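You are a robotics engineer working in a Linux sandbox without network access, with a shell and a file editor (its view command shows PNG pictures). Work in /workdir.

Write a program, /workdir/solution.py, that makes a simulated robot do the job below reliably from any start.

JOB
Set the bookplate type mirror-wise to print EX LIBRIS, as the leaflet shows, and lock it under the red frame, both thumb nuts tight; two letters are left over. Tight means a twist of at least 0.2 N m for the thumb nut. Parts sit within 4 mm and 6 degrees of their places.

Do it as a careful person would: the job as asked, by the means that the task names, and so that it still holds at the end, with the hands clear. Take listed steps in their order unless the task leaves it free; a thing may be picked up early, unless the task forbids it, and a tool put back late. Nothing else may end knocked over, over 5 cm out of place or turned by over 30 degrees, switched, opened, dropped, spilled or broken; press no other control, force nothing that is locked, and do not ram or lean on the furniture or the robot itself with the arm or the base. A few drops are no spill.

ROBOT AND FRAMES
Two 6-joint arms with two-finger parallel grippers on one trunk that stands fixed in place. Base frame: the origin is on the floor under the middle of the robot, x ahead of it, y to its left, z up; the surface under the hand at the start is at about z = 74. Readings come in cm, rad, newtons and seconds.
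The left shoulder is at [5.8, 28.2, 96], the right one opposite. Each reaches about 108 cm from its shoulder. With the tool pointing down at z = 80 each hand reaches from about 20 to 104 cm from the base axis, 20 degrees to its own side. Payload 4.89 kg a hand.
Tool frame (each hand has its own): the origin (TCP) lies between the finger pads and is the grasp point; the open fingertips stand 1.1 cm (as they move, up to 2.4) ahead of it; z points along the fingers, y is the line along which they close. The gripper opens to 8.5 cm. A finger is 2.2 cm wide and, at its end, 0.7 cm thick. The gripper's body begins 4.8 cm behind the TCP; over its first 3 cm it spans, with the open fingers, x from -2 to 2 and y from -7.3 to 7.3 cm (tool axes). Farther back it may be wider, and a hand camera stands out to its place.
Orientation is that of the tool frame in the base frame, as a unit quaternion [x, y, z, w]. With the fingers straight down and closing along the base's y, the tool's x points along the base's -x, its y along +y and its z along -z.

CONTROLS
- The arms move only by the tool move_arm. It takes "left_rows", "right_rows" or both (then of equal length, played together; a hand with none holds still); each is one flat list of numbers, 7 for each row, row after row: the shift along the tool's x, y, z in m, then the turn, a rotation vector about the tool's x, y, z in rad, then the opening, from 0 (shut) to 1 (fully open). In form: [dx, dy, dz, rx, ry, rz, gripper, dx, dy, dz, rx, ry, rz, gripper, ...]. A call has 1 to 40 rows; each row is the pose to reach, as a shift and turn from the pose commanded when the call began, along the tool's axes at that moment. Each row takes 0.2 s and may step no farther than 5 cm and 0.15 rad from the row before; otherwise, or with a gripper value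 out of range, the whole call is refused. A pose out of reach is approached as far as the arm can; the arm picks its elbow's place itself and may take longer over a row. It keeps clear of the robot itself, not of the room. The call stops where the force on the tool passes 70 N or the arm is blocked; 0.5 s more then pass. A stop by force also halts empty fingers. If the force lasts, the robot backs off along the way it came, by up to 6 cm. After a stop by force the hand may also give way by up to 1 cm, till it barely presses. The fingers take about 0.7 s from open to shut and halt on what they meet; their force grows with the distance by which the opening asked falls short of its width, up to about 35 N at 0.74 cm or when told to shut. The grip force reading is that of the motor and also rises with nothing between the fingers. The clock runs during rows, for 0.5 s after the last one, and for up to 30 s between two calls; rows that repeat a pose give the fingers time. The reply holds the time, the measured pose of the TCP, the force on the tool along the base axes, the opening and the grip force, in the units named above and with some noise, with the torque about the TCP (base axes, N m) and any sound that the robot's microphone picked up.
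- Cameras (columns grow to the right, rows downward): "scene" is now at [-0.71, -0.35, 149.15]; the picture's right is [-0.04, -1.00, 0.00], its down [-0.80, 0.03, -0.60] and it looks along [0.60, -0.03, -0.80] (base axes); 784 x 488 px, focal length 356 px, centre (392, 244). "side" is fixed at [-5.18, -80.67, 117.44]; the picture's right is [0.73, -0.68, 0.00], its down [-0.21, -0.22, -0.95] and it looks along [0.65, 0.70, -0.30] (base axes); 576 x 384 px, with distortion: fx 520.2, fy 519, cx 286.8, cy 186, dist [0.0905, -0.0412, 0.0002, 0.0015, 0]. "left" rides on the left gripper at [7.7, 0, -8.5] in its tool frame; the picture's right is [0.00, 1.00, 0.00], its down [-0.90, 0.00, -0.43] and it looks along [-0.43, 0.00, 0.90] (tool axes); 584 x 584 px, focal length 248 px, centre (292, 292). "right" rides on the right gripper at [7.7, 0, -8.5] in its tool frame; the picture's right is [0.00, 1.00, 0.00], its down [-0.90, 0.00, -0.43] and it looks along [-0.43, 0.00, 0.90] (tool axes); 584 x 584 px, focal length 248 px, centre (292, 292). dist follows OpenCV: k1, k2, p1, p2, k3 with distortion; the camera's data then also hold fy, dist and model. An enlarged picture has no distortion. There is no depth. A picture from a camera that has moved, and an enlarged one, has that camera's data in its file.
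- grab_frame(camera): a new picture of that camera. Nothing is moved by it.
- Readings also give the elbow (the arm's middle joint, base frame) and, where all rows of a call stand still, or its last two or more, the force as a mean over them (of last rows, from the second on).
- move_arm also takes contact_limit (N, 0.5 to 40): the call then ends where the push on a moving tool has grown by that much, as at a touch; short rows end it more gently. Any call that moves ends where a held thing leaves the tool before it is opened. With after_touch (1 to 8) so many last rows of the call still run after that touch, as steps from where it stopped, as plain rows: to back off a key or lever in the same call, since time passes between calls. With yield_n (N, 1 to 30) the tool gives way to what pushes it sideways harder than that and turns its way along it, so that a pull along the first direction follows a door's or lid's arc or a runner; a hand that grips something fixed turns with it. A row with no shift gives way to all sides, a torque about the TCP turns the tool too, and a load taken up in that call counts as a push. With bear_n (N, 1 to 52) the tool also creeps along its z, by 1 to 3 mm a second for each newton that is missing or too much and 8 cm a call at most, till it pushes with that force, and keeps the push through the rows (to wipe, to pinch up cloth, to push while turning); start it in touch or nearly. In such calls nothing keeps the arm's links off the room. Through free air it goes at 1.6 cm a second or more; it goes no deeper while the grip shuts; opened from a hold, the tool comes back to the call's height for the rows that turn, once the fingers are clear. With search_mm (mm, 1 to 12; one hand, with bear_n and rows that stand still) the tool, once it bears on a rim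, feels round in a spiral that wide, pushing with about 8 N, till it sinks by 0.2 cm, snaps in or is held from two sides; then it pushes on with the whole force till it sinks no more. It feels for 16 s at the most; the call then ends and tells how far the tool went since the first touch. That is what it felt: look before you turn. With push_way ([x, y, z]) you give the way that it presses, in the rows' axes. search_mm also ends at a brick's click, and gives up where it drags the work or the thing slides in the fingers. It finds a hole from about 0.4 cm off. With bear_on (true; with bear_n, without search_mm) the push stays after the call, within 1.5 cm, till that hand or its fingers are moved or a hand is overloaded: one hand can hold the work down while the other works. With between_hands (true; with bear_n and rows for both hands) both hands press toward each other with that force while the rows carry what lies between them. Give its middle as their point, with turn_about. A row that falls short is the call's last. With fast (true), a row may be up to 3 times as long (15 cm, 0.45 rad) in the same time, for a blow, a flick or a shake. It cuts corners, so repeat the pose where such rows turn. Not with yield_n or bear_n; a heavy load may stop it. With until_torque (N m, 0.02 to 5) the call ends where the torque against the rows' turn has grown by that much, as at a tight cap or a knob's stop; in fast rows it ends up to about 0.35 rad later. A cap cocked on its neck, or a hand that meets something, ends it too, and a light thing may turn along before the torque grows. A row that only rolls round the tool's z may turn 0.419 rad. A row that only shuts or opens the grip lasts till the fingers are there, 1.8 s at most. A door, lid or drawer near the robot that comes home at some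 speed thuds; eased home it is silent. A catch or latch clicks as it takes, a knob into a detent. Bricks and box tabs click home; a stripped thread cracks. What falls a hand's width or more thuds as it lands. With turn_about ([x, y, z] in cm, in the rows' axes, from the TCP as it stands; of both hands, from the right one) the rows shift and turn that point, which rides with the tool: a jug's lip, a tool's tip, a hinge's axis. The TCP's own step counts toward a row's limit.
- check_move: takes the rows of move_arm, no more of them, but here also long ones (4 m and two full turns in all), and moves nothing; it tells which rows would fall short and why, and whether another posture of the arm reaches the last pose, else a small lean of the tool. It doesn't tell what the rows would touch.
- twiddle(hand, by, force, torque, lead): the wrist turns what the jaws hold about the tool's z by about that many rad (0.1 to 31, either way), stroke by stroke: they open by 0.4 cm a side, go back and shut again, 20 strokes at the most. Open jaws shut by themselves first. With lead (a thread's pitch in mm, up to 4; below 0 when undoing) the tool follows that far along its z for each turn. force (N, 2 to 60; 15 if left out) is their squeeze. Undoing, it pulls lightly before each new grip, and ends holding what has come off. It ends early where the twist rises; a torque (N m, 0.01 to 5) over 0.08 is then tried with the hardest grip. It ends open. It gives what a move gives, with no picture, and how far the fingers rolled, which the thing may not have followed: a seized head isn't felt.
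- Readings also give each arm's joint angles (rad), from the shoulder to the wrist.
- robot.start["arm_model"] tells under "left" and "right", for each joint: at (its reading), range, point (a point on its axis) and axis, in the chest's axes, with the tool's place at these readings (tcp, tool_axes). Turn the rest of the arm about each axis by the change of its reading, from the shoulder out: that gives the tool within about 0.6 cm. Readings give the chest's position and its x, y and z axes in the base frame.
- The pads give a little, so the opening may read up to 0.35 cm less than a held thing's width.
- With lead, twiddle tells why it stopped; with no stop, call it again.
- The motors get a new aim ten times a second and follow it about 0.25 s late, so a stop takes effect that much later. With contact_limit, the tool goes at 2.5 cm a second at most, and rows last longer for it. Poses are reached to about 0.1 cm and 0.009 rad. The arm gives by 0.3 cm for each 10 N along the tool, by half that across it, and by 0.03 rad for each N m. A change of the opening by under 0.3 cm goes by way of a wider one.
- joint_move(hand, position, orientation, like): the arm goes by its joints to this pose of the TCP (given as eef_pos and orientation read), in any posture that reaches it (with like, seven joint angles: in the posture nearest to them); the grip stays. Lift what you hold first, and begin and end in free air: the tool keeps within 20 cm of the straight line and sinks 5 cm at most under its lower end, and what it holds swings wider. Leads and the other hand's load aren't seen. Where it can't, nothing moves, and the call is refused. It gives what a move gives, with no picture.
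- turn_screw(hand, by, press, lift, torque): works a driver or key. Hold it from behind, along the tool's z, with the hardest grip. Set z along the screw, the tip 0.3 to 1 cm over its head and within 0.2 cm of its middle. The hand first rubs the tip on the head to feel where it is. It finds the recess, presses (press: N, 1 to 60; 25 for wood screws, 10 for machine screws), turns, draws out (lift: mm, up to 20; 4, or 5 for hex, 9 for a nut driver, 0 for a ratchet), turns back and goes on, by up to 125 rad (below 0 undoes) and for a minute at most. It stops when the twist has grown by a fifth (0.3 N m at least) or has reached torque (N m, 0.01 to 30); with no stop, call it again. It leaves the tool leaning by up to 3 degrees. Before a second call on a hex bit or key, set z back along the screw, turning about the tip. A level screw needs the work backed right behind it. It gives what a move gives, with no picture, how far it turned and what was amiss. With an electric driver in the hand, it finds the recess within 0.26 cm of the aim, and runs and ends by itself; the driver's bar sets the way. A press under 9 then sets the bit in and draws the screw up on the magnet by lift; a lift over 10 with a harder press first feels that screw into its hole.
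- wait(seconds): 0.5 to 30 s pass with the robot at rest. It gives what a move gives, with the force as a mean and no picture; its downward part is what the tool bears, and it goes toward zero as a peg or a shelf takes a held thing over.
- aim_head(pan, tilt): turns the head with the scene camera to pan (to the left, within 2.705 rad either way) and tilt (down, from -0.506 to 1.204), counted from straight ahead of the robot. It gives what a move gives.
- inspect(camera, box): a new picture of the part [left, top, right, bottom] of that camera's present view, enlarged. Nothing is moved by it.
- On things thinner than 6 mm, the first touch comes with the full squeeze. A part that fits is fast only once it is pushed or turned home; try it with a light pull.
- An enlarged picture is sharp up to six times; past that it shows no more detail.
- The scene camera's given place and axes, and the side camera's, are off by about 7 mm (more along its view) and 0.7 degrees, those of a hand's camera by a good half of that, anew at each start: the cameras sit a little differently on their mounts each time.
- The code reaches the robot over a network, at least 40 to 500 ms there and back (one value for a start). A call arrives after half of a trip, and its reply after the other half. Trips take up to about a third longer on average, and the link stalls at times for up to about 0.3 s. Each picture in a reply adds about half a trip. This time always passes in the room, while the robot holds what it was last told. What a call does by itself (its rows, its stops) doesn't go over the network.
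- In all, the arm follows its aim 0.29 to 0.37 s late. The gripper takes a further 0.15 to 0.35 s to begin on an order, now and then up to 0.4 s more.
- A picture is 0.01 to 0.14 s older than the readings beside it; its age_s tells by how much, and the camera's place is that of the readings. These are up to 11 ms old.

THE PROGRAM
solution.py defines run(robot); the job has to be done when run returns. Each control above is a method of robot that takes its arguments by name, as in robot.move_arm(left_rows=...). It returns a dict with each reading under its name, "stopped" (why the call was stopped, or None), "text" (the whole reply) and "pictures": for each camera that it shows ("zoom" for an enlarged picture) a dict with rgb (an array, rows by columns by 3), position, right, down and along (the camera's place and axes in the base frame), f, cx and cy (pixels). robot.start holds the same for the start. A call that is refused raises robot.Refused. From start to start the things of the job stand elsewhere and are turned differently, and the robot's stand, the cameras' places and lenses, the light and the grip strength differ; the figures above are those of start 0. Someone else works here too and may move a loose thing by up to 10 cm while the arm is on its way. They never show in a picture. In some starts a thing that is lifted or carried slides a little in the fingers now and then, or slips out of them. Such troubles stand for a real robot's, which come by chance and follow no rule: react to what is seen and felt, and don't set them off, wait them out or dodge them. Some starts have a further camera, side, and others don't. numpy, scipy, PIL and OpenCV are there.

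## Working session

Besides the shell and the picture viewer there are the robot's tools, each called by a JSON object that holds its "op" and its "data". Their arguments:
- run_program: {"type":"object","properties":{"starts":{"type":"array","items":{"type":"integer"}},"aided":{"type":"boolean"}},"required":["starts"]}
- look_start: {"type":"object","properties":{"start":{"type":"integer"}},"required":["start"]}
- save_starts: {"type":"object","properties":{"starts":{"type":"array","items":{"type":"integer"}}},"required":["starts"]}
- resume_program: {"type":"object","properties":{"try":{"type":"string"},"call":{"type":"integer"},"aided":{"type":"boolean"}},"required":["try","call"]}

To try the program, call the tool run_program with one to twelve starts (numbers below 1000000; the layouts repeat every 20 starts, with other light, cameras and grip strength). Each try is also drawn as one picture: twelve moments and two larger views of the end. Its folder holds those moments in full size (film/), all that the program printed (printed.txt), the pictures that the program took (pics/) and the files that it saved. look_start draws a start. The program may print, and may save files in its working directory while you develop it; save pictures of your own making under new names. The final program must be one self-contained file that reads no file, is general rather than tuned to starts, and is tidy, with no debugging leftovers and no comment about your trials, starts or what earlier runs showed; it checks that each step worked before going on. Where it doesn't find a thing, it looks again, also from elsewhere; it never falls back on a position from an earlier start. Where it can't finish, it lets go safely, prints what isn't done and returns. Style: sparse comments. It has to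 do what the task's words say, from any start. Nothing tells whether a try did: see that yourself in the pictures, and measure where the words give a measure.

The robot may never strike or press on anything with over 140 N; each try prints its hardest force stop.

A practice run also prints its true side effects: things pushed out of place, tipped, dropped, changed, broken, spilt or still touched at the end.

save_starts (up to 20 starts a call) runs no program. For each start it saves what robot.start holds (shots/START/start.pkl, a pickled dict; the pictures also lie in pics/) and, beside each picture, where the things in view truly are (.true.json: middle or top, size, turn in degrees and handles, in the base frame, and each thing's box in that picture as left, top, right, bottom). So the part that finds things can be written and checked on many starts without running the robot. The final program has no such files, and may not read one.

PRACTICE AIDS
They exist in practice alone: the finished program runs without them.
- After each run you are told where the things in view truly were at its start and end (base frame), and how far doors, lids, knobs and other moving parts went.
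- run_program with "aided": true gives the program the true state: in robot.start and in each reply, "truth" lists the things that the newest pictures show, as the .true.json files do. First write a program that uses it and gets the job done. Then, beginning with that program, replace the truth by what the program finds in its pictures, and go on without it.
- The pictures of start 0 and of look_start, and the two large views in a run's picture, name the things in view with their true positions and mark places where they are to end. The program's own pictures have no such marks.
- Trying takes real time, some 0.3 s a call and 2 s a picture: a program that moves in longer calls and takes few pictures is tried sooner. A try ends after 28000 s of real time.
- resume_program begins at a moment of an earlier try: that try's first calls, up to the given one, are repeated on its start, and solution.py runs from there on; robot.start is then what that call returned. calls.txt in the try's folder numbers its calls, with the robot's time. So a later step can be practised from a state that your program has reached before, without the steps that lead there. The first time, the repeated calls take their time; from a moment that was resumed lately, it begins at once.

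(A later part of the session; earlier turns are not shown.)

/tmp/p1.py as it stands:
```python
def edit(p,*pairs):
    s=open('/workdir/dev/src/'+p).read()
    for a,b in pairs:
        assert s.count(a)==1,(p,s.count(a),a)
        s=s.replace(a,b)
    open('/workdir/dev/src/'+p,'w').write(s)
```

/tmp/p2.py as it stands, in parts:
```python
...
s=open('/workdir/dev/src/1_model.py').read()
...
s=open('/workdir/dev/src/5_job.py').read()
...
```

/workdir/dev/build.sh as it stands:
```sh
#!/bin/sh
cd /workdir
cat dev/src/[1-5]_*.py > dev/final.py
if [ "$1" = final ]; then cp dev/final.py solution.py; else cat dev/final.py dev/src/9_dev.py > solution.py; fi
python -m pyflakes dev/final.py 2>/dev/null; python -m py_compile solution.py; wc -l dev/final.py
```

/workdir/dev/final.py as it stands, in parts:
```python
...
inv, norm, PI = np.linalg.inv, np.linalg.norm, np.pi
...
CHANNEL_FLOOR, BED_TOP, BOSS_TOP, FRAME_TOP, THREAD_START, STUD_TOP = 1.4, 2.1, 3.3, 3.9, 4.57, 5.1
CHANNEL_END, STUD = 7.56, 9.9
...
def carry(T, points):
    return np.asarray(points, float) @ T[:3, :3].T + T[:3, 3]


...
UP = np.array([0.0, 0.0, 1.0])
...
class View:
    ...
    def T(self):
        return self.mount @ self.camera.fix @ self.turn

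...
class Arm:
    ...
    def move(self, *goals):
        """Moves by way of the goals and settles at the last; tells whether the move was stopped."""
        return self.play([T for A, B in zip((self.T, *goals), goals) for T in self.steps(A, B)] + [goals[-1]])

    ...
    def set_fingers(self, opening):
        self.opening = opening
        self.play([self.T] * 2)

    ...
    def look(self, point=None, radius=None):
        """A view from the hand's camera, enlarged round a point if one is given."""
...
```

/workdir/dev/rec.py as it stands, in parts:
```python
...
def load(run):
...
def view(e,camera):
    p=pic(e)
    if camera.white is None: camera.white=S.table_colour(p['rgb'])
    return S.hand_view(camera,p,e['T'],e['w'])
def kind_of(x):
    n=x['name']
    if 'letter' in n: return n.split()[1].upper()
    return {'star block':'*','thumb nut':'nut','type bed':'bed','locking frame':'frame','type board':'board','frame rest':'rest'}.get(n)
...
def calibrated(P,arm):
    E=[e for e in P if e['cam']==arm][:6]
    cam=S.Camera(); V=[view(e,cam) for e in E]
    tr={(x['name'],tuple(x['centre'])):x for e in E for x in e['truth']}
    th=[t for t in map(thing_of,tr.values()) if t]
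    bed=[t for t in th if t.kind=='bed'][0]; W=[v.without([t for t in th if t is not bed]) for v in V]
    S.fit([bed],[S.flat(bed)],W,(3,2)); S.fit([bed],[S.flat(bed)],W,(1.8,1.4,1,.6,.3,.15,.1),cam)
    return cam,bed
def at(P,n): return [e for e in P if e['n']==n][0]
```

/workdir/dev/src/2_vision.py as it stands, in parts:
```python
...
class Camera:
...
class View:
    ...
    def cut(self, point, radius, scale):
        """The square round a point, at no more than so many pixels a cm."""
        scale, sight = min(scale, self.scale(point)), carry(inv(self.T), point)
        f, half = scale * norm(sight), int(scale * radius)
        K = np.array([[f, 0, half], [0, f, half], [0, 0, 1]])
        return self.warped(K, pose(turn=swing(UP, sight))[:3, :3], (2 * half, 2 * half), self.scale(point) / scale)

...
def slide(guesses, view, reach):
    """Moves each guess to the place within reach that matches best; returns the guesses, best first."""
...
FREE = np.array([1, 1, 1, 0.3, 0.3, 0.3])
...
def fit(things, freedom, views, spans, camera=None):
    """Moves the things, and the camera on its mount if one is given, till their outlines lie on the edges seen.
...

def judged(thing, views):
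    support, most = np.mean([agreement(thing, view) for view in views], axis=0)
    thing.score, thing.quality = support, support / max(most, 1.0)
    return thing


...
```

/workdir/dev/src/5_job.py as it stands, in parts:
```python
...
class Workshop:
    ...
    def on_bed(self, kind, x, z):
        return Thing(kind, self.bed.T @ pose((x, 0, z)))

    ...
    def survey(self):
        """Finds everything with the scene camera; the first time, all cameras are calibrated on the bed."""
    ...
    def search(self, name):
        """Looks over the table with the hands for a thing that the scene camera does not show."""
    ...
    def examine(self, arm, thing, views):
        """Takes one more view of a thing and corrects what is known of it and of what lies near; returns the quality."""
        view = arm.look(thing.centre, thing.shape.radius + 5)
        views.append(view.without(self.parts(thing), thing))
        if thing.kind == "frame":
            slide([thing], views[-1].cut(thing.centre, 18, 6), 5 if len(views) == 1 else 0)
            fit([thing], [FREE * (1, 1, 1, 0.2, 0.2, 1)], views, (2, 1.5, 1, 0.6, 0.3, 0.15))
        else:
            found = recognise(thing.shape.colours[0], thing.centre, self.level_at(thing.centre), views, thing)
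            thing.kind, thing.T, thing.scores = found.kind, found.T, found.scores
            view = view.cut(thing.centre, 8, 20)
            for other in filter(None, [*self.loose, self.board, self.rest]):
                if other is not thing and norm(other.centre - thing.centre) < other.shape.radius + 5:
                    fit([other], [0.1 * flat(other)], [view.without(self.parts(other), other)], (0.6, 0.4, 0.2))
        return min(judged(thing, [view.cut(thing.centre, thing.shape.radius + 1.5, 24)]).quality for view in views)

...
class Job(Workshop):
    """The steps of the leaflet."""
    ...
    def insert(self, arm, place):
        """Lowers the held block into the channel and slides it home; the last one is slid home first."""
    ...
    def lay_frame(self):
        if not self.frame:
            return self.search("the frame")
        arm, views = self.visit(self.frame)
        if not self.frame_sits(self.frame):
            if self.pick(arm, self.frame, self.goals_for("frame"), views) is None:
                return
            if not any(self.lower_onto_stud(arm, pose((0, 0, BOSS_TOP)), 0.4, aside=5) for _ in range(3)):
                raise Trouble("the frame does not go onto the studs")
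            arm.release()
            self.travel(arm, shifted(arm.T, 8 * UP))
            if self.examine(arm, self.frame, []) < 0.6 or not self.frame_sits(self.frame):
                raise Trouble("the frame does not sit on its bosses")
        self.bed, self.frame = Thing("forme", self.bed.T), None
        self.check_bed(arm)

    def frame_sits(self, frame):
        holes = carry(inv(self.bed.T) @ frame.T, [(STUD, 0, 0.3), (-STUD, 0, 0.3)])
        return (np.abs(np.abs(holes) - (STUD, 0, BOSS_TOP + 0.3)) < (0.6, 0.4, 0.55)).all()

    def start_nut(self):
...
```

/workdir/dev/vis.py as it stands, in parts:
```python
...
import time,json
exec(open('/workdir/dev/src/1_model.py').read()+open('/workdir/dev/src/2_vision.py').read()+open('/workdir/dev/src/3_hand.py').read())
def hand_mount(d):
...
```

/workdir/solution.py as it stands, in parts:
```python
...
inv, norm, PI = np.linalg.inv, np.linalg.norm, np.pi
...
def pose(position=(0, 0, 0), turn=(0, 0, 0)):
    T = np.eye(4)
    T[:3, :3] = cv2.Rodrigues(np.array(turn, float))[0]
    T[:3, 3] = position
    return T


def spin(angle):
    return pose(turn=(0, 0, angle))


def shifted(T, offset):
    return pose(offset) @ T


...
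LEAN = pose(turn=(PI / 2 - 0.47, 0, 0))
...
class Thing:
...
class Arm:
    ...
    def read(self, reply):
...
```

```bash
cd /workdir; export OMP_NUM_THREADS=1 OPENBLAS_NUM_THREADS=1; python - <<'E'
exec(open('/tmp/p1.py').read())
edit('2_vision.py',
('''def judged(thing, views):
''','''def frame_pose(frame, views):
    """The pose that best explains close views of the frame, which may lean on something."""
    tried, parts = [], [view.cut(frame.centre, 18, 12) for view in views]
    for lean in ((0, 0), (0.4, 0), (-0.4, 0), (0, 0.17), (0, -0.17), (0.8, 0), (-0.8, 0)):
        guess = Thing("frame", frame.T @ pose(turn=(*lean, 0)))
        slide([guess], views[-1].cut(frame.centre, 18, 6), 5 if len(views) == 1 else 0)
        fit([guess], [FREE * (1, 1, 1, 0.2, 0.2, 1)], views, (2, 1.5, 1, 0.6, 0.3, 0.15))
        tried.append(judged(guess, parts))
        if guess.quality > 0.88:
            break
    return max(tried, key=lambda guess: guess.quality).T


def judged(thing, views):
'''))
edit('5_job.py',
("""            slide([thing], views[-1].cut(thing.centre, 18, 6), 5 if len(views) == 1 else 0)
            fit([thing], [FREE * (1, 1, 1, 0.2, 0.2, 1)], views, (2, 1.5, 1, 0.6, 0.3, 0.15))
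""","""            thing.T = frame_pose(thing, views)
"""))
E
dev/build.sh
cat > dev/preset.py <<'E'
# usage: preset.py RUN 'python code run before the job (job, arm r, robot)' STOP_AFTER_FRAME
import sys; sys.path.insert(0,'/workdir/dev')
from rec import *
import os
run=sys.argv[1]; cache=f'/tmp/preset_{run}.pkl'
if not os.path.exists(cache):
    st,R=pickle.load(open(f'/workdir/runs/{run}/rec.pkl','rb'))
    class Rep:
        start=st; Refused=KeyError; i=0
        def __getattr__(s,name):
            def call(**k):
                n,kk,r=R[s.i]; s.i+=1; assert n==name,(n,name,s.i)
                return {**r,'pictures':{c:{**p,'rgb':cv2.imdecode(p['rgb'],1)} for c,p in r['pictures'].items()}}
            return call
    job=S.Job(Rep()); job.survey()
    pickle.dump(([(c.fix,c.white) for c in (job.scene,job.arms[0].camera,job.arms[1].camera)],job.bed.T),open(cache,'wb'))
cams,bed=pickle.load(open(cache,'rb'))
open('/workdir/solution.py','a').write(f'''
_init2 = Job.__init__
def _i2(job, robot):
    _init2(job, robot)
    for c, (f, w) in zip((job.scene, job.arms[0].camera, job.arms[1].camera), {[(f.tolist(),w.tolist()) for f,w in cams]}):
        c.fix, c.white, c.calibrated = np.array(f), np.array(w), True
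    job.bed, job.set_count = Thing("bed", np.array({bed.tolist()})), 9
    job.back = 90; job.leaflet = Thing("leaflet", shifted(spin(-PI/2) @ LEAN, (95, 0, 74)))
    r = job.arms[1]; r.opening = 0
    {sys.argv[2]}
Job.__init__ = _i2
if {sys.argv[3]}: Job.left_to_do = lambda s: [] if s.frame_laid else ["frame"]
''')
E
python dev/preset.py 010_start66 "pass" True && tail -12 solution.py | cut -c1-200; sed -n 364,367p runs/010_start66/calls.txt | cut -c1-150; sed -n 314,318p runs/010_start76/calls.txt | cut -c1-150
```

```text
1593 dev/final.py

_init2 = Job.__init__
def _i2(job, robot):
    _init2(job, robot)
    for c, (f, w) in zip((job.scene, job.arms[0].camera, job.arms[1].camera), [([[0.9999744248806754, -0.006761702125001587, 0.0023300147929608615, -0.0019952900873517762], [0.00675637614405173, 0.999
        c.fix, c.white, c.calibrated = np.array(f), np.array(w), True
    job.bed, job.set_count = Thing("bed", np.array([[0.8922127988535788, 0.45161523619322413, -5.0252403623430614e-08, 59.569959632026695], [-0.451615236193223, 0.8922127988535798, 3.6036800180565054e
    job.back = 90; job.leaflet = Thing("leaflet", shifted(spin(-PI/2) @ LEAN, (95, 0, 74)))
    r = job.arms[1]; r.opening = 0
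    pass
Job.__init__ = _i2
if True: Job.left_to_do = lambda s: [] if s.frame_laid else ["frame"]
364 653.8 s move_arm
365 656.0 s move_arm
366 660.6 s move_arm
367 665.6 s move_arm
314 594.2 s move_arm
315 595.4 s move_arm
316 595.4 s inspect
317 598.9 s move_arm
318 600.4 s move_arm
```

{"op": "resume_program", "data": {"try": "010_start66", "call": 366, "aided": true}}

```text
start 66: the program ran to its end; ended at 774 s after 68 calls; force stops 0; side effects: none; picture: runs/011_start66/film.png
truly, at the start (base frame, cm): type bed middle [59.6, -8.7, 76.6], turned 153.0 degrees; letter e block middle [58.1, 18.6, 75.4], turned -179.0 degrees; letter x block middle [77.0, 11.1, 75.0], turned 19.0 degrees; star block middle [64.2, 36.1, 75.4], turned -45.0 degrees; letter l block middle [77.3, 31.4, 75.4], turned 86.0 degrees; letter i block middle [67.3, 29.6, 76.2], turned -17.0 degrees; letter b block middle [58.0, 24.4, 75.4], turned 106.0 degrees; letter r block middle [69.2, 37.9, 75.4], turned 14.0 degrees; letter i block middle [56.9, 4.4, 75.4], turned 91.0 degrees; letter s block middle [60.0, -24.6, 75.4], turned 162.0 degrees; locking frame middle [70.9, -41.4, 76.3], turned -96.0 degrees; thumb nut middle [53.3, -41.9, 74.7], turned -119.0 degrees; thumb nut middle [57.2, -33.2, 74.7], turned -142.0 degrees; letter f block middle [63.7, 19.3, 76.2], turned -88.0 degrees; letter p block middle [70.6, 21.9, 76.2], turned -88.0 degrees; type board middle [67.3, 17.1, 74.5], turned -88.0 degrees
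truly, at the end (base frame, cm): type bed middle [59.6, -8.7, 76.6], turned 153.0 degrees; letter e block middle [65.6, -11.7, 76.8], turned -27.0 degrees; letter x block middle [63.9, -10.8, 76.8], turned -27.0 degrees; star block middle [62.3, -10.0, 76.8], turned -27.0 degrees; letter l block middle [60.9, -9.3, 76.8], turned -27.0 degrees; letter i block middle [55.1, -6.4, 76.8], turned -27.0 degrees; letter b block middle [58.2, -8.0, 76.8], turned -27.0 degrees; letter r block middle [56.5, -7.1, 76.8], turned -27.0 degrees; letter i block middle [59.6, -8.7, 76.8], turned 153.0 degrees; letter s block middle [53.7, -5.7, 76.8], turned 153.0 degrees; locking frame middle [59.5, -8.5, 77.6], turned -27.0 degrees; thumb nut middle [53.3, -41.9, 74.7], turned -119.0 degrees; thumb nut middle [57.2, -33.2, 74.7], turned -142.0 degrees
Looking again: the frame does not sit on its bosses
The forme is set and locked.
t 774.0 real 177
```

```bash
cd /workdir; cut -c1-230 runs/011_start66/dev.txt
```

```text
   0   > survey #0
 665  found bed(59,-8,0|0.00) frame(55,-14,0|0.86) board(67,17,0|0.85) rest(67,-41,0|0.92) P(70,21,0|0.83) F(63,19,0|0.84) nut(53,-41,0|0.87) nut(57,-33,0|0.87) front 28.0 back 94.7
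 665  > lay_frame #8
 681   exam1 #10 0.98 frame@[ 56.4  -14.77  74.43] tilt0 yaw-25.7 q0.98 | true lockin err[0.1  0.03 0.13] tilt0 yaw-26.0
 681   > pick #10 r frame@[ 56.4  -14.77  74.43] tilt0 yaw-25.7 q0.98  
 687    exam2 #14 0.96 frame@[ 56.38 -14.78  74.37] tilt2 yaw-25.7 q0.96 | true lockin err[0.08 0.02 0.07] tilt0 yaw-26.0
 690    feel6 short 0.15 [0.17 0.   0.14] F [0.3, -0.5, -0.4] 
 694    align [0.05 0.01 0.  ] 0.30
 696    > put_aside #20 r
 701     hold #23 [-0.   -0.   -0.09] [-0.07 -0.38  0.06] w 1.39 q0.98 | true lockin err[0.04 0.01 0.05] tilt2 yaw0.0
 704     feel4 short -0.03 [ 0.02  0.07 -0.02] F [-0.3, 0.5, -2.3] 
 706     feel3 short 0.24 [ 0.1  -0.09  0.25] F [0.3, 0.1, -1.9] stop
 709  > lay_frame #27
 711   exam1 #29 0.98 frame@[ 38.1  -25.05  74.44] tilt1 yaw-0.2 q0.98 | true lockin err[0.   0.05 0.14] tilt0 yaw0.0
 711   > pick #29 r frame@[ 38.1  -25.05  74.44] tilt1 yaw-0.2 q0.98  
 717    exam2 #33 0.97 frame@[ 38.1  -25.05  74.41] tilt1 yaw-0.2 q0.97 | true lockin err[-0.    0.05  0.11] tilt0 yaw0.0
 721    feel6 short -0.16 [-0.06 -0.17 -0.17] F [0.0, 0.7, 0.1] 
 725    align [0.04 0.   0.05] 0.34
 732   hold #42 [-0.02  0.01 -0.08] [ 0.01 -0.31 -0.04] w 5.01 q0.97 | true lockin err[ 0.07 -0.03  0.12] tilt1 yaw-27.0
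 732   check_bed #43 bed[0.01 0.01 0.  ][ 0.    0.   -0.12]|0.75
 736   feel6 short 0.02 [0.11 0.01 0.08] F [-0.1, -0.8, -1.0] 
 740   align [-0.03 -0.05 -0.06] 0.34
 744   feel5 short 0.33 [0.01 0.13 0.33] F [0.1, 0.1, 0.0] stop
 748   exam1 #53 0.95 frame@[59.65 -8.57 77.91] tilt2 yaw-26.9 q0.95 | true lockin err[ 0.15 -0.07  0.31] tilt0 yaw-27.0
 748  TROUBLE the frame does not sit on its bosses
 748   > survey #53
 754  found bed(59,-8,0|0.75) frame(60,-8,0|0.84) board(67,17,0|0.85) rest(67,-41,0|0.92) P(70,21,0|0.83) F(63,19,0|0.84) nut(53,-41,0|0.87) nut(57,-33,0|0.87) front 28.0 back 94.7
 754  > lay_frame #62
 767   exam1 #65 0.94 frame@[59.66 -8.62 77.76] tilt3 yaw-26.8 q0.94 | true lockin err[ 0.16 -0.12  0.16] tilt0 yaw-27.0
 767   check_bed #66 forme[-0.14  0.03  0.  ][-0.   -0.    0.08]|0.81
```

```bash
cd /workdir; export OMP_NUM_THREADS=1 OPENBLAS_NUM_THREADS=1; python - <<'E'
exec(open('/tmp/p1.py').read())
edit('5_job.py',("< (0.6, 0.4, 0.55)).all()","< (0.6, 0.4, 0.75)).all()"))
E
cat > dev/drop.sh <<'E'
#!/bin/sh
# drop.sh DX DY YAW
cd /workdir; dev/build.sh; python dev/preset.py 010_start76 "q = carry(inv(job.bed.T), r.T[:3, 3]); r.move(shifted(r.T @ spin($3), job.bed.T[:3, :3] @ ($1 - q[0], $2 * np.sign(q[1]) - q[1], 0))); r.set_fingers(8); r.move(shifted(r.T, 6 * UP))" True
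E
chmod +x dev/drop.sh; dev/drop.sh 0 3.2 0
```

```text
1593 dev/final.py
```

{"op": "resume_program", "data": {"try": "010_start76", "call": 316, "aided": true}}

```text
start 76: the program ran to its end; ended at 705 s after 65 calls; force stops 0; side effects: none; picture: runs/012_start76/film.png
truly, at the start (base frame, cm): type bed middle [49.2, -5.4, 76.6], turned 136.0 degrees; letter e block middle [77.9, 16.7, 75.4], turned -176.0 degrees; letter x block middle [68.1, -15.3, 75.4], turned -56.0 degrees; star block middle [65.7, 43.5, 75.4], turned 95.0 degrees; letter l block middle [63.6, 47.6, 75.4], turned -72.0 degrees; letter i block middle [73.9, 2.3, 75.4], turned -65.0 degrees; letter b block middle [78.0, 38.9, 75.4], turned 170.0 degrees; letter r block middle [43.0, 30.6, 75.4], turned 49.0 degrees; letter i block middle [57.0, 11.5, 75.4], turned -179.0 degrees; letter s block middle [79.1, 31.0, 75.4], turned -136.0 degrees; locking frame middle [71.3, -32.4, 76.3], turned -88.0 degrees; thumb nut middle [48.7, -31.4, 74.7], turned 116.0 degrees; thumb nut middle [51.7, -44.9, 74.7], turned 168.0 degrees; frame rest middle [68.3, -32.5, 75.0], turned -88.0 degrees; bookplate leaflet middle [88.3, -7.6, 87.3], turned -88.0 degrees; letter f block middle [63.0, 24.3, 76.2], turned -90.0 degrees
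truly, at the end (base frame, cm): type bed middle [49.2, -5.4, 76.6], turned 136.0 degrees; letter e block middle [54.0, -10.1, 76.8], turned -44.0 degrees; letter x block middle [52.7, -8.7, 76.8], turned -44.0 degrees; star block middle [51.4, -7.5, 76.8], turned -44.0 degrees; letter l block middle [50.3, -6.4, 76.8], turned -44.0 degrees; letter i block middle [49.2, -5.5, 76.8], turned -44.0 degrees; letter b block middle [48.1, -4.4, 76.8], turned -44.0 degrees; letter r block middle [46.7, -3.1, 76.8], turned -44.0 degrees; letter i block middle [45.5, -2.0, 76.8], turned 136.0 degrees; letter s block middle [44.5, -0.9, 76.8], turned 136.0 degrees; locking frame middle [49.2, -5.4, 77.6], turned -44.0 degrees; thumb nut middle [48.7, -31.4, 74.7], turned 116.0 degrees; thumb nut middle [51.7, -44.9, 74.7], turned 168.0 degrees
Looking again: the frame does not sit on its bosses
The forme is set and locked.
t 705.3 real 182
```

```bash
cd /workdir; cut -c1-200 runs/$(ls runs | tail -1)/dev.txt | head -70
```

```text
 596   > survey #3
 601  found bed(49,-5,0|0.00) frame(43,-9,0|0.85) board(66,22,0|0.81) rest(68,-32,0|0.91) P(70,26,0|0.85) F(63,24,0|0.88) nut(51,-44,0|0.87) nut(48,-31,0|0.86) front 28.0 back 94.7
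 601  > lay_frame #11
 617   exam1 #14 0.97 frame@[44.73 -9.68 74.38] tilt3 yaw-43.8 q0.97 | true lockin err[0.03 0.02 0.08] tilt0 yaw-44.0
 617   > pick #14 r frame@[44.73 -9.68 74.38] tilt3 yaw-43.8 q0.97  
 625    exam2 #18 0.96 frame@[44.69 -9.67 74.35] tilt4 yaw-43.8 q0.96 | true lockin err[-0.01  0.03  0.05] tilt0 yaw-44.0
 628    feel6 short -0.05 [ 0.04 -0.05 -0.05] F [0.5, -0.4, 0.4] 
 632    align [-0.06  0.06 -0.02] 0.18
 634    > put_aside #24 r
 640     hold #27 [-0.   -0.01 -0.07] [-0.09 -0.58  0.03] w 1.38 q0.98 | true lockin err[ 0.03 -0.06  0.03] tilt4 yaw0.0
 642     feel4 short 0.05 [0.03 0.04 0.05] F [-0.7, 0.1, -0.8] 
 645     feel3 short 0.22 [-0.05 -0.01  0.22] F [0.0, -0.2, -1.1] stop
 648  > lay_frame #31
 650   exam1 #33 0.98 frame@[ 38.1  -20.    74.37] tilt0 yaw-0.1 q0.98 | true lockin err[ 0.   -0.    0.07] tilt0 yaw0.0
 650   > pick #33 r frame@[ 38.1  -20.    74.37] tilt0 yaw-0.1 q0.98  
 656    exam2 #37 0.97 frame@[ 38.08 -20.    74.39] tilt0 yaw-0.1 q0.97 | true lockin err[-0.02 -0.    0.09] tilt0 yaw0.0
 659    feel6 short 0.07 [0.03 0.02 0.07] F [0.8, 0.2, -0.4] 
 659    align [0.03 0.02 0.07] 0.10
 665   hold #41 [-0.06 -0.01 -0.07] [-0.01 -0.14 -0.07] w 5.0 q0.96 | true lockin err[0.01 0.02 0.12] tilt1 yaw-44.0
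 665   check_bed #42 bed[-0.04 -0.   -0.  ][-0.    0.    0.05]|0.80
 669   feel6 short 0.00 [0.05 0.01 0.01] F [-0.1, -0.5, -1.5] 
 674   align [-0.02 -0.04 -0.  ] 0.13
 678   feel5 short 0.32 [0.03 0.06 0.32] F [-0.3, 0.0, 0.7] stop
 682   exam1 #52 0.92 frame@[49.2  -5.49 78.35] tilt16 yaw-43.6 q0.92 | true lockin err[-0.   -0.09  0.75] tilt0 yaw-44.0
 682  TROUBLE the frame does not sit on its bosses
 682   > survey #52
 687  found bed(49,-5,0|0.80) frame(50,-5,0|0.83) board(66,22,0|0.81) rest(68,-32,0|0.91) P(70,26,0|0.85) F(63,24,0|0.88) nut(51,-44,0|0.87) nut(48,-31,0|0.86) front 28.0 back 94.7
 687  > lay_frame #60
 699   exam1 #63 0.94 frame@[49.11 -5.33 77.74] tilt5 yaw-43.7 q0.94 | true lockin err[-0.09  0.07  0.14] tilt0 yaw-44.0
 699   check_bed #64 forme[-0.01 -0.   -0.  ][-0.   -0.   -0.04]|0.91
```

```bash
cd /workdir; export OMP_NUM_THREADS=1 OPENBLAS_NUM_THREADS=1; python - <<'E'
exec(open('/tmp/p1.py').read())
edit('2_vision.py',
("""        tried.append(judged(guess, parts))
        if guess.quality > 0.88:
            break
    return max(tried, key=lambda guess: guess.quality).T
""","""        tried.append((judged(guess, parts).quality - 0.05 * any(lean), guess.T))
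        if guess.quality > 0.9:
            break
    return max(tried, key=lambda trial: trial[0])[1]
"""))
edit('5_job.py',
("        if not self.frame_sits(self.frame):\n            if self.pick","        if not self.frame_sits(views[-1]):\n            if self.pick"),
("            if self.examine(arm, self.frame, []) < 0.6 or not self.frame_sits(self.frame):\n","            if not self.frame_sits(arm.look()):\n"),
("""    def frame_sits(self, frame):
        holes = carry(inv(self.bed.T) @ frame.T, [(STUD, 0, 0.3), (-STUD, 0, 0.3)])
        return (np.abs(np.abs(holes) - (STUD, 0, BOSS_TOP + 0.3)) < (0.6, 0.4, 0.75)).all()
""","""    def frame_sits(self, view):
        frame, holes = self.on_bed("frame", 0, BOSS_TOP), np.array([(STUD, 0, 0), (-STUD, 0, 0)])
        seat = frame.T
        fit([frame], [FREE * (1, 1, 0.3, 0.03, 0.1, 1)], [view], (1.2, 0.8, 0.5, 0.3, 0.15))
        off = np.abs(carry(inv(seat) @ frame.T, holes) - holes)
        return (off < (0.6, 0.4, 0.7)).all() and judged(frame, [view]).quality > 0.7 and frame.score > 25
"""))
E
dev/build.sh
cat > /tmp/s1.py <<'E'
import sys,os,re; sys.path.insert(0,'/workdir/dev')
from rec import *
for run in sorted(os.listdir('runs')):
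    if not '009'<run<'013': continue
    L=[int(re.search(r'#(\d+)',l).group(1)) for l in open(f'runs/{run}/dev.txt') if ' exam' in l and 'frame@' in l]
    if not L: continue
    st,R,P=load(run)
    if run>'011':
        cams,bedT=pickle.load(open('/tmp/preset_010_start%s.pkl'%run[-2:],'rb')); cam=S.Camera(); cam.fix,cam.white=cams[2]; cb={'right':(cam,S.Thing('bed',bedT))}
    else: cb={a:calibrated(P,a) for a in('left','right')}
    for n in L:
        e=at(P,n); v=view(e,cb[e['cam']][0]); x=[x for x in e['truth'] if kind_of(x)=='frame'][0]
        seat=cb[e['cam']][1].T@S.pose((0,0,3.3)); fr=S.Thing('frame',seat); holes=np.array([(9.9,0,0),(-9.9,0,0)])
        S.fit([fr],[S.FREE*(1,1,.3,.03,.1,1)],[v],(1.2,.8,.5,.3,.15)); S.judged(fr,[v])
        if x['centre'][2]>77 or fr.quality>.3: print(run,n,x['centre'][2],(S.carry(inv(seat)@fr.T,holes)-holes).ravel(),'%.2f %.0f'%(fr.quality,fr.score))
E
python /tmp/s1.py
```

```text
1596 dev/final.py
009_start40 461 77.6 [-0.08 -0.03  0.72 -0.07  0.12 -0.03] 0.94 88
009_start44 338 77.6 [-0.17 -0.03  0.49 -0.17 -0.08  0.02] 0.95 92
009_start45 375 77.6 [ 0.17 -0.05 -0.01  0.18  0.09  0.48] 0.95 90
009_start48 344 77.6 [-0.17 -0.04  0.62 -0.16  0.1   0.06] 0.95 90
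009_start58 430 77.6 [0.09 0.07 0.01 0.09 0.05 0.52] 0.95 91
009_start59 313 77.6 [ 0.17 -0.05 -0.02  0.18 -0.03  0.54] 0.95 89
010_start41 350 77.6 [0.04 0.02 0.04 0.04 0.03 0.54] 0.95 92
010_start44 390 77.6 [-0.08  0.12  0.41 -0.08 -0.07 -0.02] 0.95 93
010_start52 501 77.6 [ 0.15  0.05  0.02  0.16 -0.03  0.64] 0.95 89
010_start63 362 77.6 [-0.06 -0.01  0.54 -0.05 -0.08  0.02] 0.95 90
010_start69 422 77.6 [-0.01 -0.02  0.67  0.    0.02 -0.01] 0.95 89
010_start70 404 77.6 [-0.12 -0.08  0.53 -0.11 -0.04  0.  ] 0.94 90
010_start71 447 77.6 [-0.1   0.05  0.5  -0.1  -0.11  0.18] 0.95 91
010_start73 433 77.6 [ 0.1  -0.02  0.06  0.11 -0.05  0.62] 0.95 92
010_start74 341 77.6 [-0.07  0.01  0.54 -0.06 -0.07  0.08] 0.96 92
010_start75 316 77.6 [ 0.15  0.02 -0.01  0.16 -0.05  0.56] 0.94 90
011_start66 53 77.6 [0.   0.08 0.01 0.01 0.12 0.54] 0.95 90
011_start66 65 77.6 [-0.02  0.1   0.19 -0.02  0.09  0.28] 0.95 99
012_start76 52 77.6 [ 0.05  0.03 -0.03  0.06  0.01  0.54] 0.95 92
012_start76 63 77.6 [0.   0.04 0.41 0.   0.02 0.24] 0.93 92
```

```bash
cd /workdir; export OMP_NUM_THREADS=1 OPENBLAS_NUM_THREADS=1; python - <<'E'
exec(open('/tmp/p1.py').read())
edit('5_job.py',("(off < (0.6, 0.4, 0.7)).all()","(off < (0.6, 0.4, 1.1)).all()"))
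E
dev/drop.sh 1.5 1.6 0.12
```

```text
1596 dev/final.py
```

{"op": "resume_program", "data": {"try": "010_start76", "call": 316, "aided": true}}

```text
start 76: the program ran to its end; ended at 687 s after 54 calls; force stops 0; side effects: none; picture: runs/013_start76/film.png
truly, at the start (base frame, cm): type bed middle [49.2, -5.4, 76.6], turned 136.0 degrees; letter e block middle [77.9, 16.7, 75.4], turned -176.0 degrees; letter x block middle [68.1, -15.3, 75.4], turned -56.0 degrees; star block middle [65.7, 43.5, 75.4], turned 95.0 degrees; letter l block middle [63.6, 47.6, 75.4], turned -72.0 degrees; letter i block middle [73.9, 2.3, 75.4], turned -65.0 degrees; letter b block middle [78.0, 38.9, 75.4], turned 170.0 degrees; letter r block middle [43.0, 30.6, 75.4], turned 49.0 degrees; letter i block middle [57.0, 11.5, 75.4], turned -179.0 degrees; letter s block middle [79.1, 31.0, 75.4], turned -136.0 degrees; locking frame middle [71.3, -32.4, 76.3], turned -88.0 degrees; thumb nut middle [48.7, -31.4, 74.7], turned 116.0 degrees; thumb nut middle [51.7, -44.9, 74.7], turned 168.0 degrees; frame rest middle [68.3, -32.5, 75.0], turned -88.0 degrees; bookplate leaflet middle [88.3, -7.6, 87.3], turned -88.0 degrees; letter f block middle [63.0, 24.3, 76.2], turned -90.0 degrees
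truly, at the end (base frame, cm): type bed middle [49.2, -5.4, 76.6], turned 136.0 degrees; letter e block middle [54.0, -10.1, 76.8], turned -44.0 degrees; letter x block middle [52.7, -8.8, 76.8], turned -44.0 degrees; star block middle [51.4, -7.5, 76.8], turned -44.0 degrees; letter l block middle [50.2, -6.4, 76.8], turned -44.0 degrees; letter i block middle [49.2, -5.5, 76.8], turned -44.0 degrees; letter b block middle [48.1, -4.4, 76.8], turned -44.0 degrees; letter r block middle [46.7, -3.1, 76.8], turned -44.0 degrees; letter i block middle [45.5, -2.0, 76.8], turned 136.0 degrees; letter s block middle [44.5, -0.9, 76.8], turned 136.0 degrees; locking frame middle [49.2, -5.5, 77.6], turned -44.0 degrees; thumb nut middle [48.7, -31.4, 74.7], turned 116.0 degrees; thumb nut middle [51.7, -44.9, 74.7], turned 168.0 degrees
The forme is set and locked.
t 686.6 real 134
```

```bash
cd /workdir; cut -c1-200 runs/$(ls runs | tail -1)/dev.txt | head -50
```

```text
 596   > survey #3
 602  found bed(49,-5,0|0.00) frame(44,-10,0|0.84) board(66,22,0|0.83) rest(68,-32,0|0.92) P(70,26,0|0.85) F(63,24,0|0.87) nut(51,-44,0|0.87) nut(48,-31,0|0.86) front 28.0 back 94.7
 602  > lay_frame #11
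 618   exam1 #14 0.98 frame@[ 45.65 -10.81  74.39] tilt1 yaw-44.5 q0.98 | true lockin err[ 0.05 -0.01  0.09] tilt0 yaw-45.0
 618   > pick #14 r frame@[ 45.65 -10.81  74.39] tilt1 yaw-44.5 q0.98  
 624    exam2 #18 0.98 frame@[ 45.64 -10.82  74.38] tilt2 yaw-44.6 q0.98 | true lockin err[ 0.04 -0.02  0.08] tilt0 yaw-45.0
 627    feel6 short -0.03 [-0.02 -0.07 -0.02] F [-1.2, 0.5, -0.1] 
 632    align [-0.04 -0.01  0.04] 0.28
 634    > put_aside #24 r
 639     hold #27 [-0.04 -0.01 -0.15] [-0.03 -0.96  0.14] w 1.38 q0.98 | true lockin err[-0.07 -0.03  0.03] tilt2 yaw0.0
 642     feel4 short 0.07 [-0.    0.05  0.08] F [0.1, 0.0, -1.1] 
 644     feel3 short 0.15 [-0.   -0.03  0.16] F [0.5, -0.8, 0.4] stop
 647  > lay_frame #31
 650   exam1 #33 0.98 frame@[ 38.06 -19.98  74.4 ] tilt1 yaw-0.2 q0.98 | true lockin err[0.06 0.02 0.1 ] tilt0 yaw0.0
 650   > pick #33 r frame@[ 38.06 -19.98  74.4 ] tilt1 yaw-0.2 q0.98  
 656    exam2 #37 0.97 frame@[ 38.04 -20.    74.41] tilt1 yaw-0.2 q0.97 | true lockin err[0.04 0.   0.11] tilt0 yaw0.0
 659    feel6 short 0.01 [-0.02  0.06  0.01] F [0.2, 0.6, 0.0] 
 663    align [-0.02  0.06 -0.  ] 0.24
 670   hold #45 [ 0.02 -0.01 -0.06] [ 0.02 -0.42 -0.08] w 5.01 q0.97 | true lockin err[0.02 0.03 0.12] tilt1 yaw-43.0
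 670   check_bed #46 bed[-0.01 -0.03 -0.  ][-0.   -0.    0.07]|0.80
 673   feel6 short -0.00 [-0.03 -0.01 -0.  ] F [0.0, 0.2, -1.7] 
 673   align [-0.03 -0.01 -0.  ] 0.22
 677   feel5 short 0.31 [ 0.02 -0.03  0.31] F [0.0, -0.2, -0.3] stop
 681   check_bed #53 forme[0.02 0.03 0.  ][ 0.   -0.   -0.06]|0.89
```

```bash
cd /workdir; dev/drop.sh 3 2 0.55
```

```text
1596 dev/final.py
```

{"op": "resume_program", "data": {"try": "010_start76", "call": 316, "aided": true}}

```text
start 76: the program ran to its end; ended at 654 s after 36 calls; force stops 0; side effects: none; picture: runs/014_start76/film.png
truly, at the start (base frame, cm): type bed middle [49.2, -5.4, 76.6], turned 136.0 degrees; letter e block middle [77.9, 16.7, 75.4], turned -176.0 degrees; letter x block middle [68.1, -15.3, 75.4], turned -56.0 degrees; star block middle [65.7, 43.5, 75.4], turned 95.0 degrees; letter l block middle [63.6, 47.6, 75.4], turned -72.0 degrees; letter i block middle [73.9, 2.3, 75.4], turned -65.0 degrees; letter b block middle [78.0, 38.9, 75.4], turned 170.0 degrees; letter r block middle [43.0, 30.6, 75.4], turned 49.0 degrees; letter i block middle [57.0, 11.5, 75.4], turned -179.0 degrees; letter s block middle [79.1, 31.0, 75.4], turned -136.0 degrees; locking frame middle [71.3, -32.4, 76.3], turned -88.0 degrees; thumb nut middle [48.7, -31.4, 74.7], turned 116.0 degrees; thumb nut middle [51.7, -44.9, 74.7], turned 168.0 degrees; frame rest middle [68.3, -32.5, 75.0], turned -88.0 degrees; bookplate leaflet middle [88.3, -7.6, 87.3], turned -88.0 degrees; letter f block middle [63.0, 24.3, 76.2], turned -90.0 degrees
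truly, at the end (base frame, cm): type bed middle [49.2, -5.4, 76.6], turned 136.0 degrees; letter e block middle [54.0, -10.1, 76.8], turned -44.0 degrees; letter x block middle [52.7, -8.7, 76.8], turned -44.0 degrees; star block middle [51.4, -7.5, 76.8], turned -44.0 degrees; letter l block middle [50.3, -6.4, 76.8], turned -44.0 degrees; letter i block middle [49.2, -5.5, 76.8], turned -44.0 degrees; letter b block middle [48.1, -4.4, 76.8], turned -43.0 degrees; letter r block middle [46.7, -3.1, 76.8], turned -43.0 degrees; letter i block middle [45.5, -2.0, 76.8], turned 136.0 degrees; letter s block middle [44.5, -0.9, 76.8], turned 136.0 degrees; locking frame middle [49.3, -5.4, 77.6], turned -43.0 degrees; thumb nut middle [48.7, -31.4, 74.7], turned 116.0 degrees; thumb nut middle [51.7, -44.9, 74.7], turned 168.0 degrees
The forme is set and locked.
t 654.5 real 88
```

```bash
cd /workdir; cut -c1-200 runs/$(ls runs | tail -1)/dev.txt | head -50; dev/drop.sh 1.2 0.5 0.03
```

```text
 597   > survey #3
 602  found bed(49,-5,0|0.00) frame(42,-11,0|0.84) board(66,22,0|0.82) rest(68,-32,0|0.91) P(70,26,0|0.84) F(63,24,0|0.87) nut(51,-44,0|0.86) nut(48,-31,0|0.86) front 28.0 back 94.7
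 602  > lay_frame #11
 618   exam1 #14 0.98 frame@[ 43.87 -11.62  74.37] tilt1 yaw-37.8 q0.98 | true lockin err[ 0.07 -0.02  0.07] tilt0 yaw-38.0
 618   > pick #14 r frame@[ 43.87 -11.62  74.37] tilt1 yaw-37.8 q0.98  
 624    exam2 #18 0.97 frame@[ 43.86 -11.63  74.37] tilt0 yaw-37.8 q0.97 | true lockin err[ 0.06 -0.03  0.07] tilt0 yaw-38.0
 627    feel6 short 0.02 [-0.06 -0.03  0.02] F [-0.7, 0.6, 0.2] 
 632    align [-0.07 -0.04  0.04] 0.22
 636   hold #26 [-0.   -0.03 -0.03] [-0.01 -0.36 -0.13] w 5.0 q0.97 | true lockin err[-0.04  0.04  0.03] tilt1 yaw-43.0
 636   check_bed #27 bed[-0.01 -0.02 -0.  ][-0.   -0.    0.05]|0.79
 640   feel6 short 0.03 [-0.02 -0.04  0.03] F [-0.4, -0.5, -1.2] 
 641   align [-0.01  0.03 -0.05] 0.03
 645   feel5 short 0.28 [0.07 0.   0.28] F [0.0, -0.9, -0.1] stop
 649   check_bed #35 forme[0.04 0.03 0.  ][-0.   -0.    0.03]|0.89
1596 dev/final.py
```

{"op": "resume_program", "data": {"try": "010_start76", "call": 316, "aided": true}}

```text
start 76: the program ran to its end; ended at 689 s after 56 calls; force stops 0; side effects: none; picture: runs/015_start76/film.png
truly, at the start (base frame, cm): type bed middle [49.2, -5.4, 76.6], turned 136.0 degrees; letter e block middle [77.9, 16.7, 75.4], turned -176.0 degrees; letter x block middle [68.1, -15.3, 75.4], turned -56.0 degrees; star block middle [65.7, 43.5, 75.4], turned 95.0 degrees; letter l block middle [63.6, 47.6, 75.4], turned -72.0 degrees; letter i block middle [73.9, 2.3, 75.4], turned -65.0 degrees; letter b block middle [78.0, 38.9, 75.4], turned 170.0 degrees; letter r block middle [43.0, 30.6, 75.4], turned 49.0 degrees; letter i block middle [57.0, 11.5, 75.4], turned -179.0 degrees; letter s block middle [79.1, 31.0, 75.4], turned -136.0 degrees; locking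 frame middle [71.3, -32.4, 76.3], turned -88.0 degrees; thumb nut middle [48.7, -31.4, 74.7], turned 116.0 degrees; thumb nut middle [51.7, -44.9, 74.7], turned 168.0 degrees; frame rest middle [68.3, -32.5, 75.0], turned -88.0 degrees; bookplate leaflet middle [88.3, -7.6, 87.3], turned -88.0 degrees; letter f block middle [63.0, 24.3, 76.2], turned -90.0 degrees
truly, at the end (base frame, cm): type bed middle [49.2, -5.4, 76.6], turned 136.0 degrees; letter e block middle [54.0, -10.1, 76.8], turned -44.0 degrees; letter x block middle [52.7, -8.7, 76.8], turned -44.0 degrees; star block middle [51.4, -7.5, 76.8], turned -44.0 degrees; letter l block middle [50.3, -6.4, 76.8], turned -44.0 degrees; letter i block middle [49.2, -5.5, 76.8], turned -44.0 degrees; letter b block middle [48.1, -4.4, 76.8], turned -44.0 degrees; letter r block middle [46.7, -3.1, 76.8], turned -44.0 degrees; letter i block middle [45.6, -1.9, 76.8], turned 136.0 degrees; letter s block middle [44.5, -0.9, 76.8], turned 136.0 degrees; locking frame middle [49.2, -5.4, 77.6], turned -44.0 degrees; thumb nut middle [48.7, -31.4, 74.7], turned 116.0 degrees; thumb nut middle [51.7, -44.9, 74.7], turned 168.0 degrees
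The forme is set and locked.
t 689.4 real 135
```

```bash
cd /workdir; cut -c1-200 runs/$(ls runs | tail -1)/dev.txt | head -50
```

```text
 596   > survey #3
 602  found bed(49,-5,0|0.00) frame(49,-7,0|0.89) board(66,22,0|0.82) rest(68,-32,0|0.92) P(70,26,0|0.85) F(63,24,0|0.88) nut(51,-44,0|0.87) nut(48,-31,0|0.86) front 28.0 back 94.7
 602  > lay_frame #11
 616   exam1 #14 0.98 frame@[48.64 -7.46 77.99] tilt42 yaw-43.7 q0.98 | true lockin err[ 0.04  0.04 -0.01] tilt42 yaw-44.0
 616   > pick #14 r frame@[48.64 -7.46 77.99] tilt42 yaw-43.7 q0.98  
 624    exam2 #18 0.98 frame@[48.59 -7.43 77.98] tilt43 yaw-43.7 q0.98 | true lockin err[-0.01  0.07 -0.02] tilt42 yaw-44.0
 627    feel6 short 0.03 [-0.01 -0.05 -0.  ] F [-0.4, 0.4, 0.3] 
 632    align [0.   0.01 0.02] 0.30
 634    > put_aside #24 r
 640     hold #27 [ 0.02 -0.03  0.05] [-0.01 -0.33  0.07] w 5.0 q0.97 | true lockin err[-0.06 -0.04  0.01] tilt1 yaw0.0
 643     feel4 short 0.02 [0.01 0.04 0.02] F [0.5, 0.1, -1.3] 
 645     feel3 short 0.20 [0.01 0.05 0.19] F [0.2, 0.0, 0.8] stop
 648  > lay_frame #31
 650   exam1 #33 0.98 frame@[ 38.08 -19.88  74.37] tilt0 yaw-0.1 q0.98 | true lockin err[0.08 0.02 0.07] tilt0 yaw0.0
 650   > pick #33 r frame@[ 38.08 -19.88  74.37] tilt0 yaw-0.1 q0.98  
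 655    exam2 #36 0.97 frame@[ 38.06 -19.89  74.4 ] tilt1 yaw-0.1 q0.97 | true lockin err[0.06 0.01 0.1 ] tilt0 yaw0.0
 658    feel6 short -0.03 [ 0.04  0.07 -0.03] F [0.1, -0.2, 0.1] 
 661    align [-0.02  0.01 -0.03] 0.21
 667   hold #43 [-0.02 -0.03 -0.01] [ 0.   -0.53 -0.07] w 4.99 q0.97 | true lockin err[-0.04  0.04  0.09] tilt1 yaw-44.0
 667   check_bed #44 bed[-0.03 -0.04 -0.  ][-0.    0.    0.06]|0.76
 671   feel6 short 0.00 [-0.06  0.09  0.01] F [-0.1, 0.2, -0.6] 
 675   align [ 0.02  0.03 -0.03] 0.16
 679   feel5 short 0.31 [0.01 0.01 0.31] F [0.5, -0.6, 1.0] stop
 683   check_bed #54 forme[-0.04  0.04  0.  ][ 0.   -0.   -0.03]|0.90
```

```bash
cd /workdir; export OMP_NUM_THREADS=1 OPENBLAS_NUM_THREADS=1; dev/build.sh; (LIE=0.4 python dev/fake.py 100 > /tmp/fk1.txt 2>&1; python dev/fake.py 107 >> /tmp/fk1.txt 2>&1) & (LIE=0.4 python dev/fake.py 104 > /tmp/fk2.txt 2>&1; LIE=0.4 python dev/fake.py 117 >> /tmp/fk2.txt 2>&1); wait; cat /tmp/fk1.txt /tmp/fk2.txt; tail -3 solution.py | cut -c1-100
```

```text
1596 dev/final.py
seed 100
The forme is set and locked.
t 892.3999999999995 real 95
seed 107
The forme is set and locked.
t 784.1999999999997 real 56
seed 104
The forme is set and locked.
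t 917.3999999999996 real 99
seed 117
The forme is set and locked.
t 870.7999999999995 real 67
    except Exception: note(_tb.format_exc()); print(_tb.format_exc()[-600:])
    finally:
        _pickle.dump(({k: v for k, v in robot.start.items()}, _REC), open("rec.pkl", "wb")); print("
```

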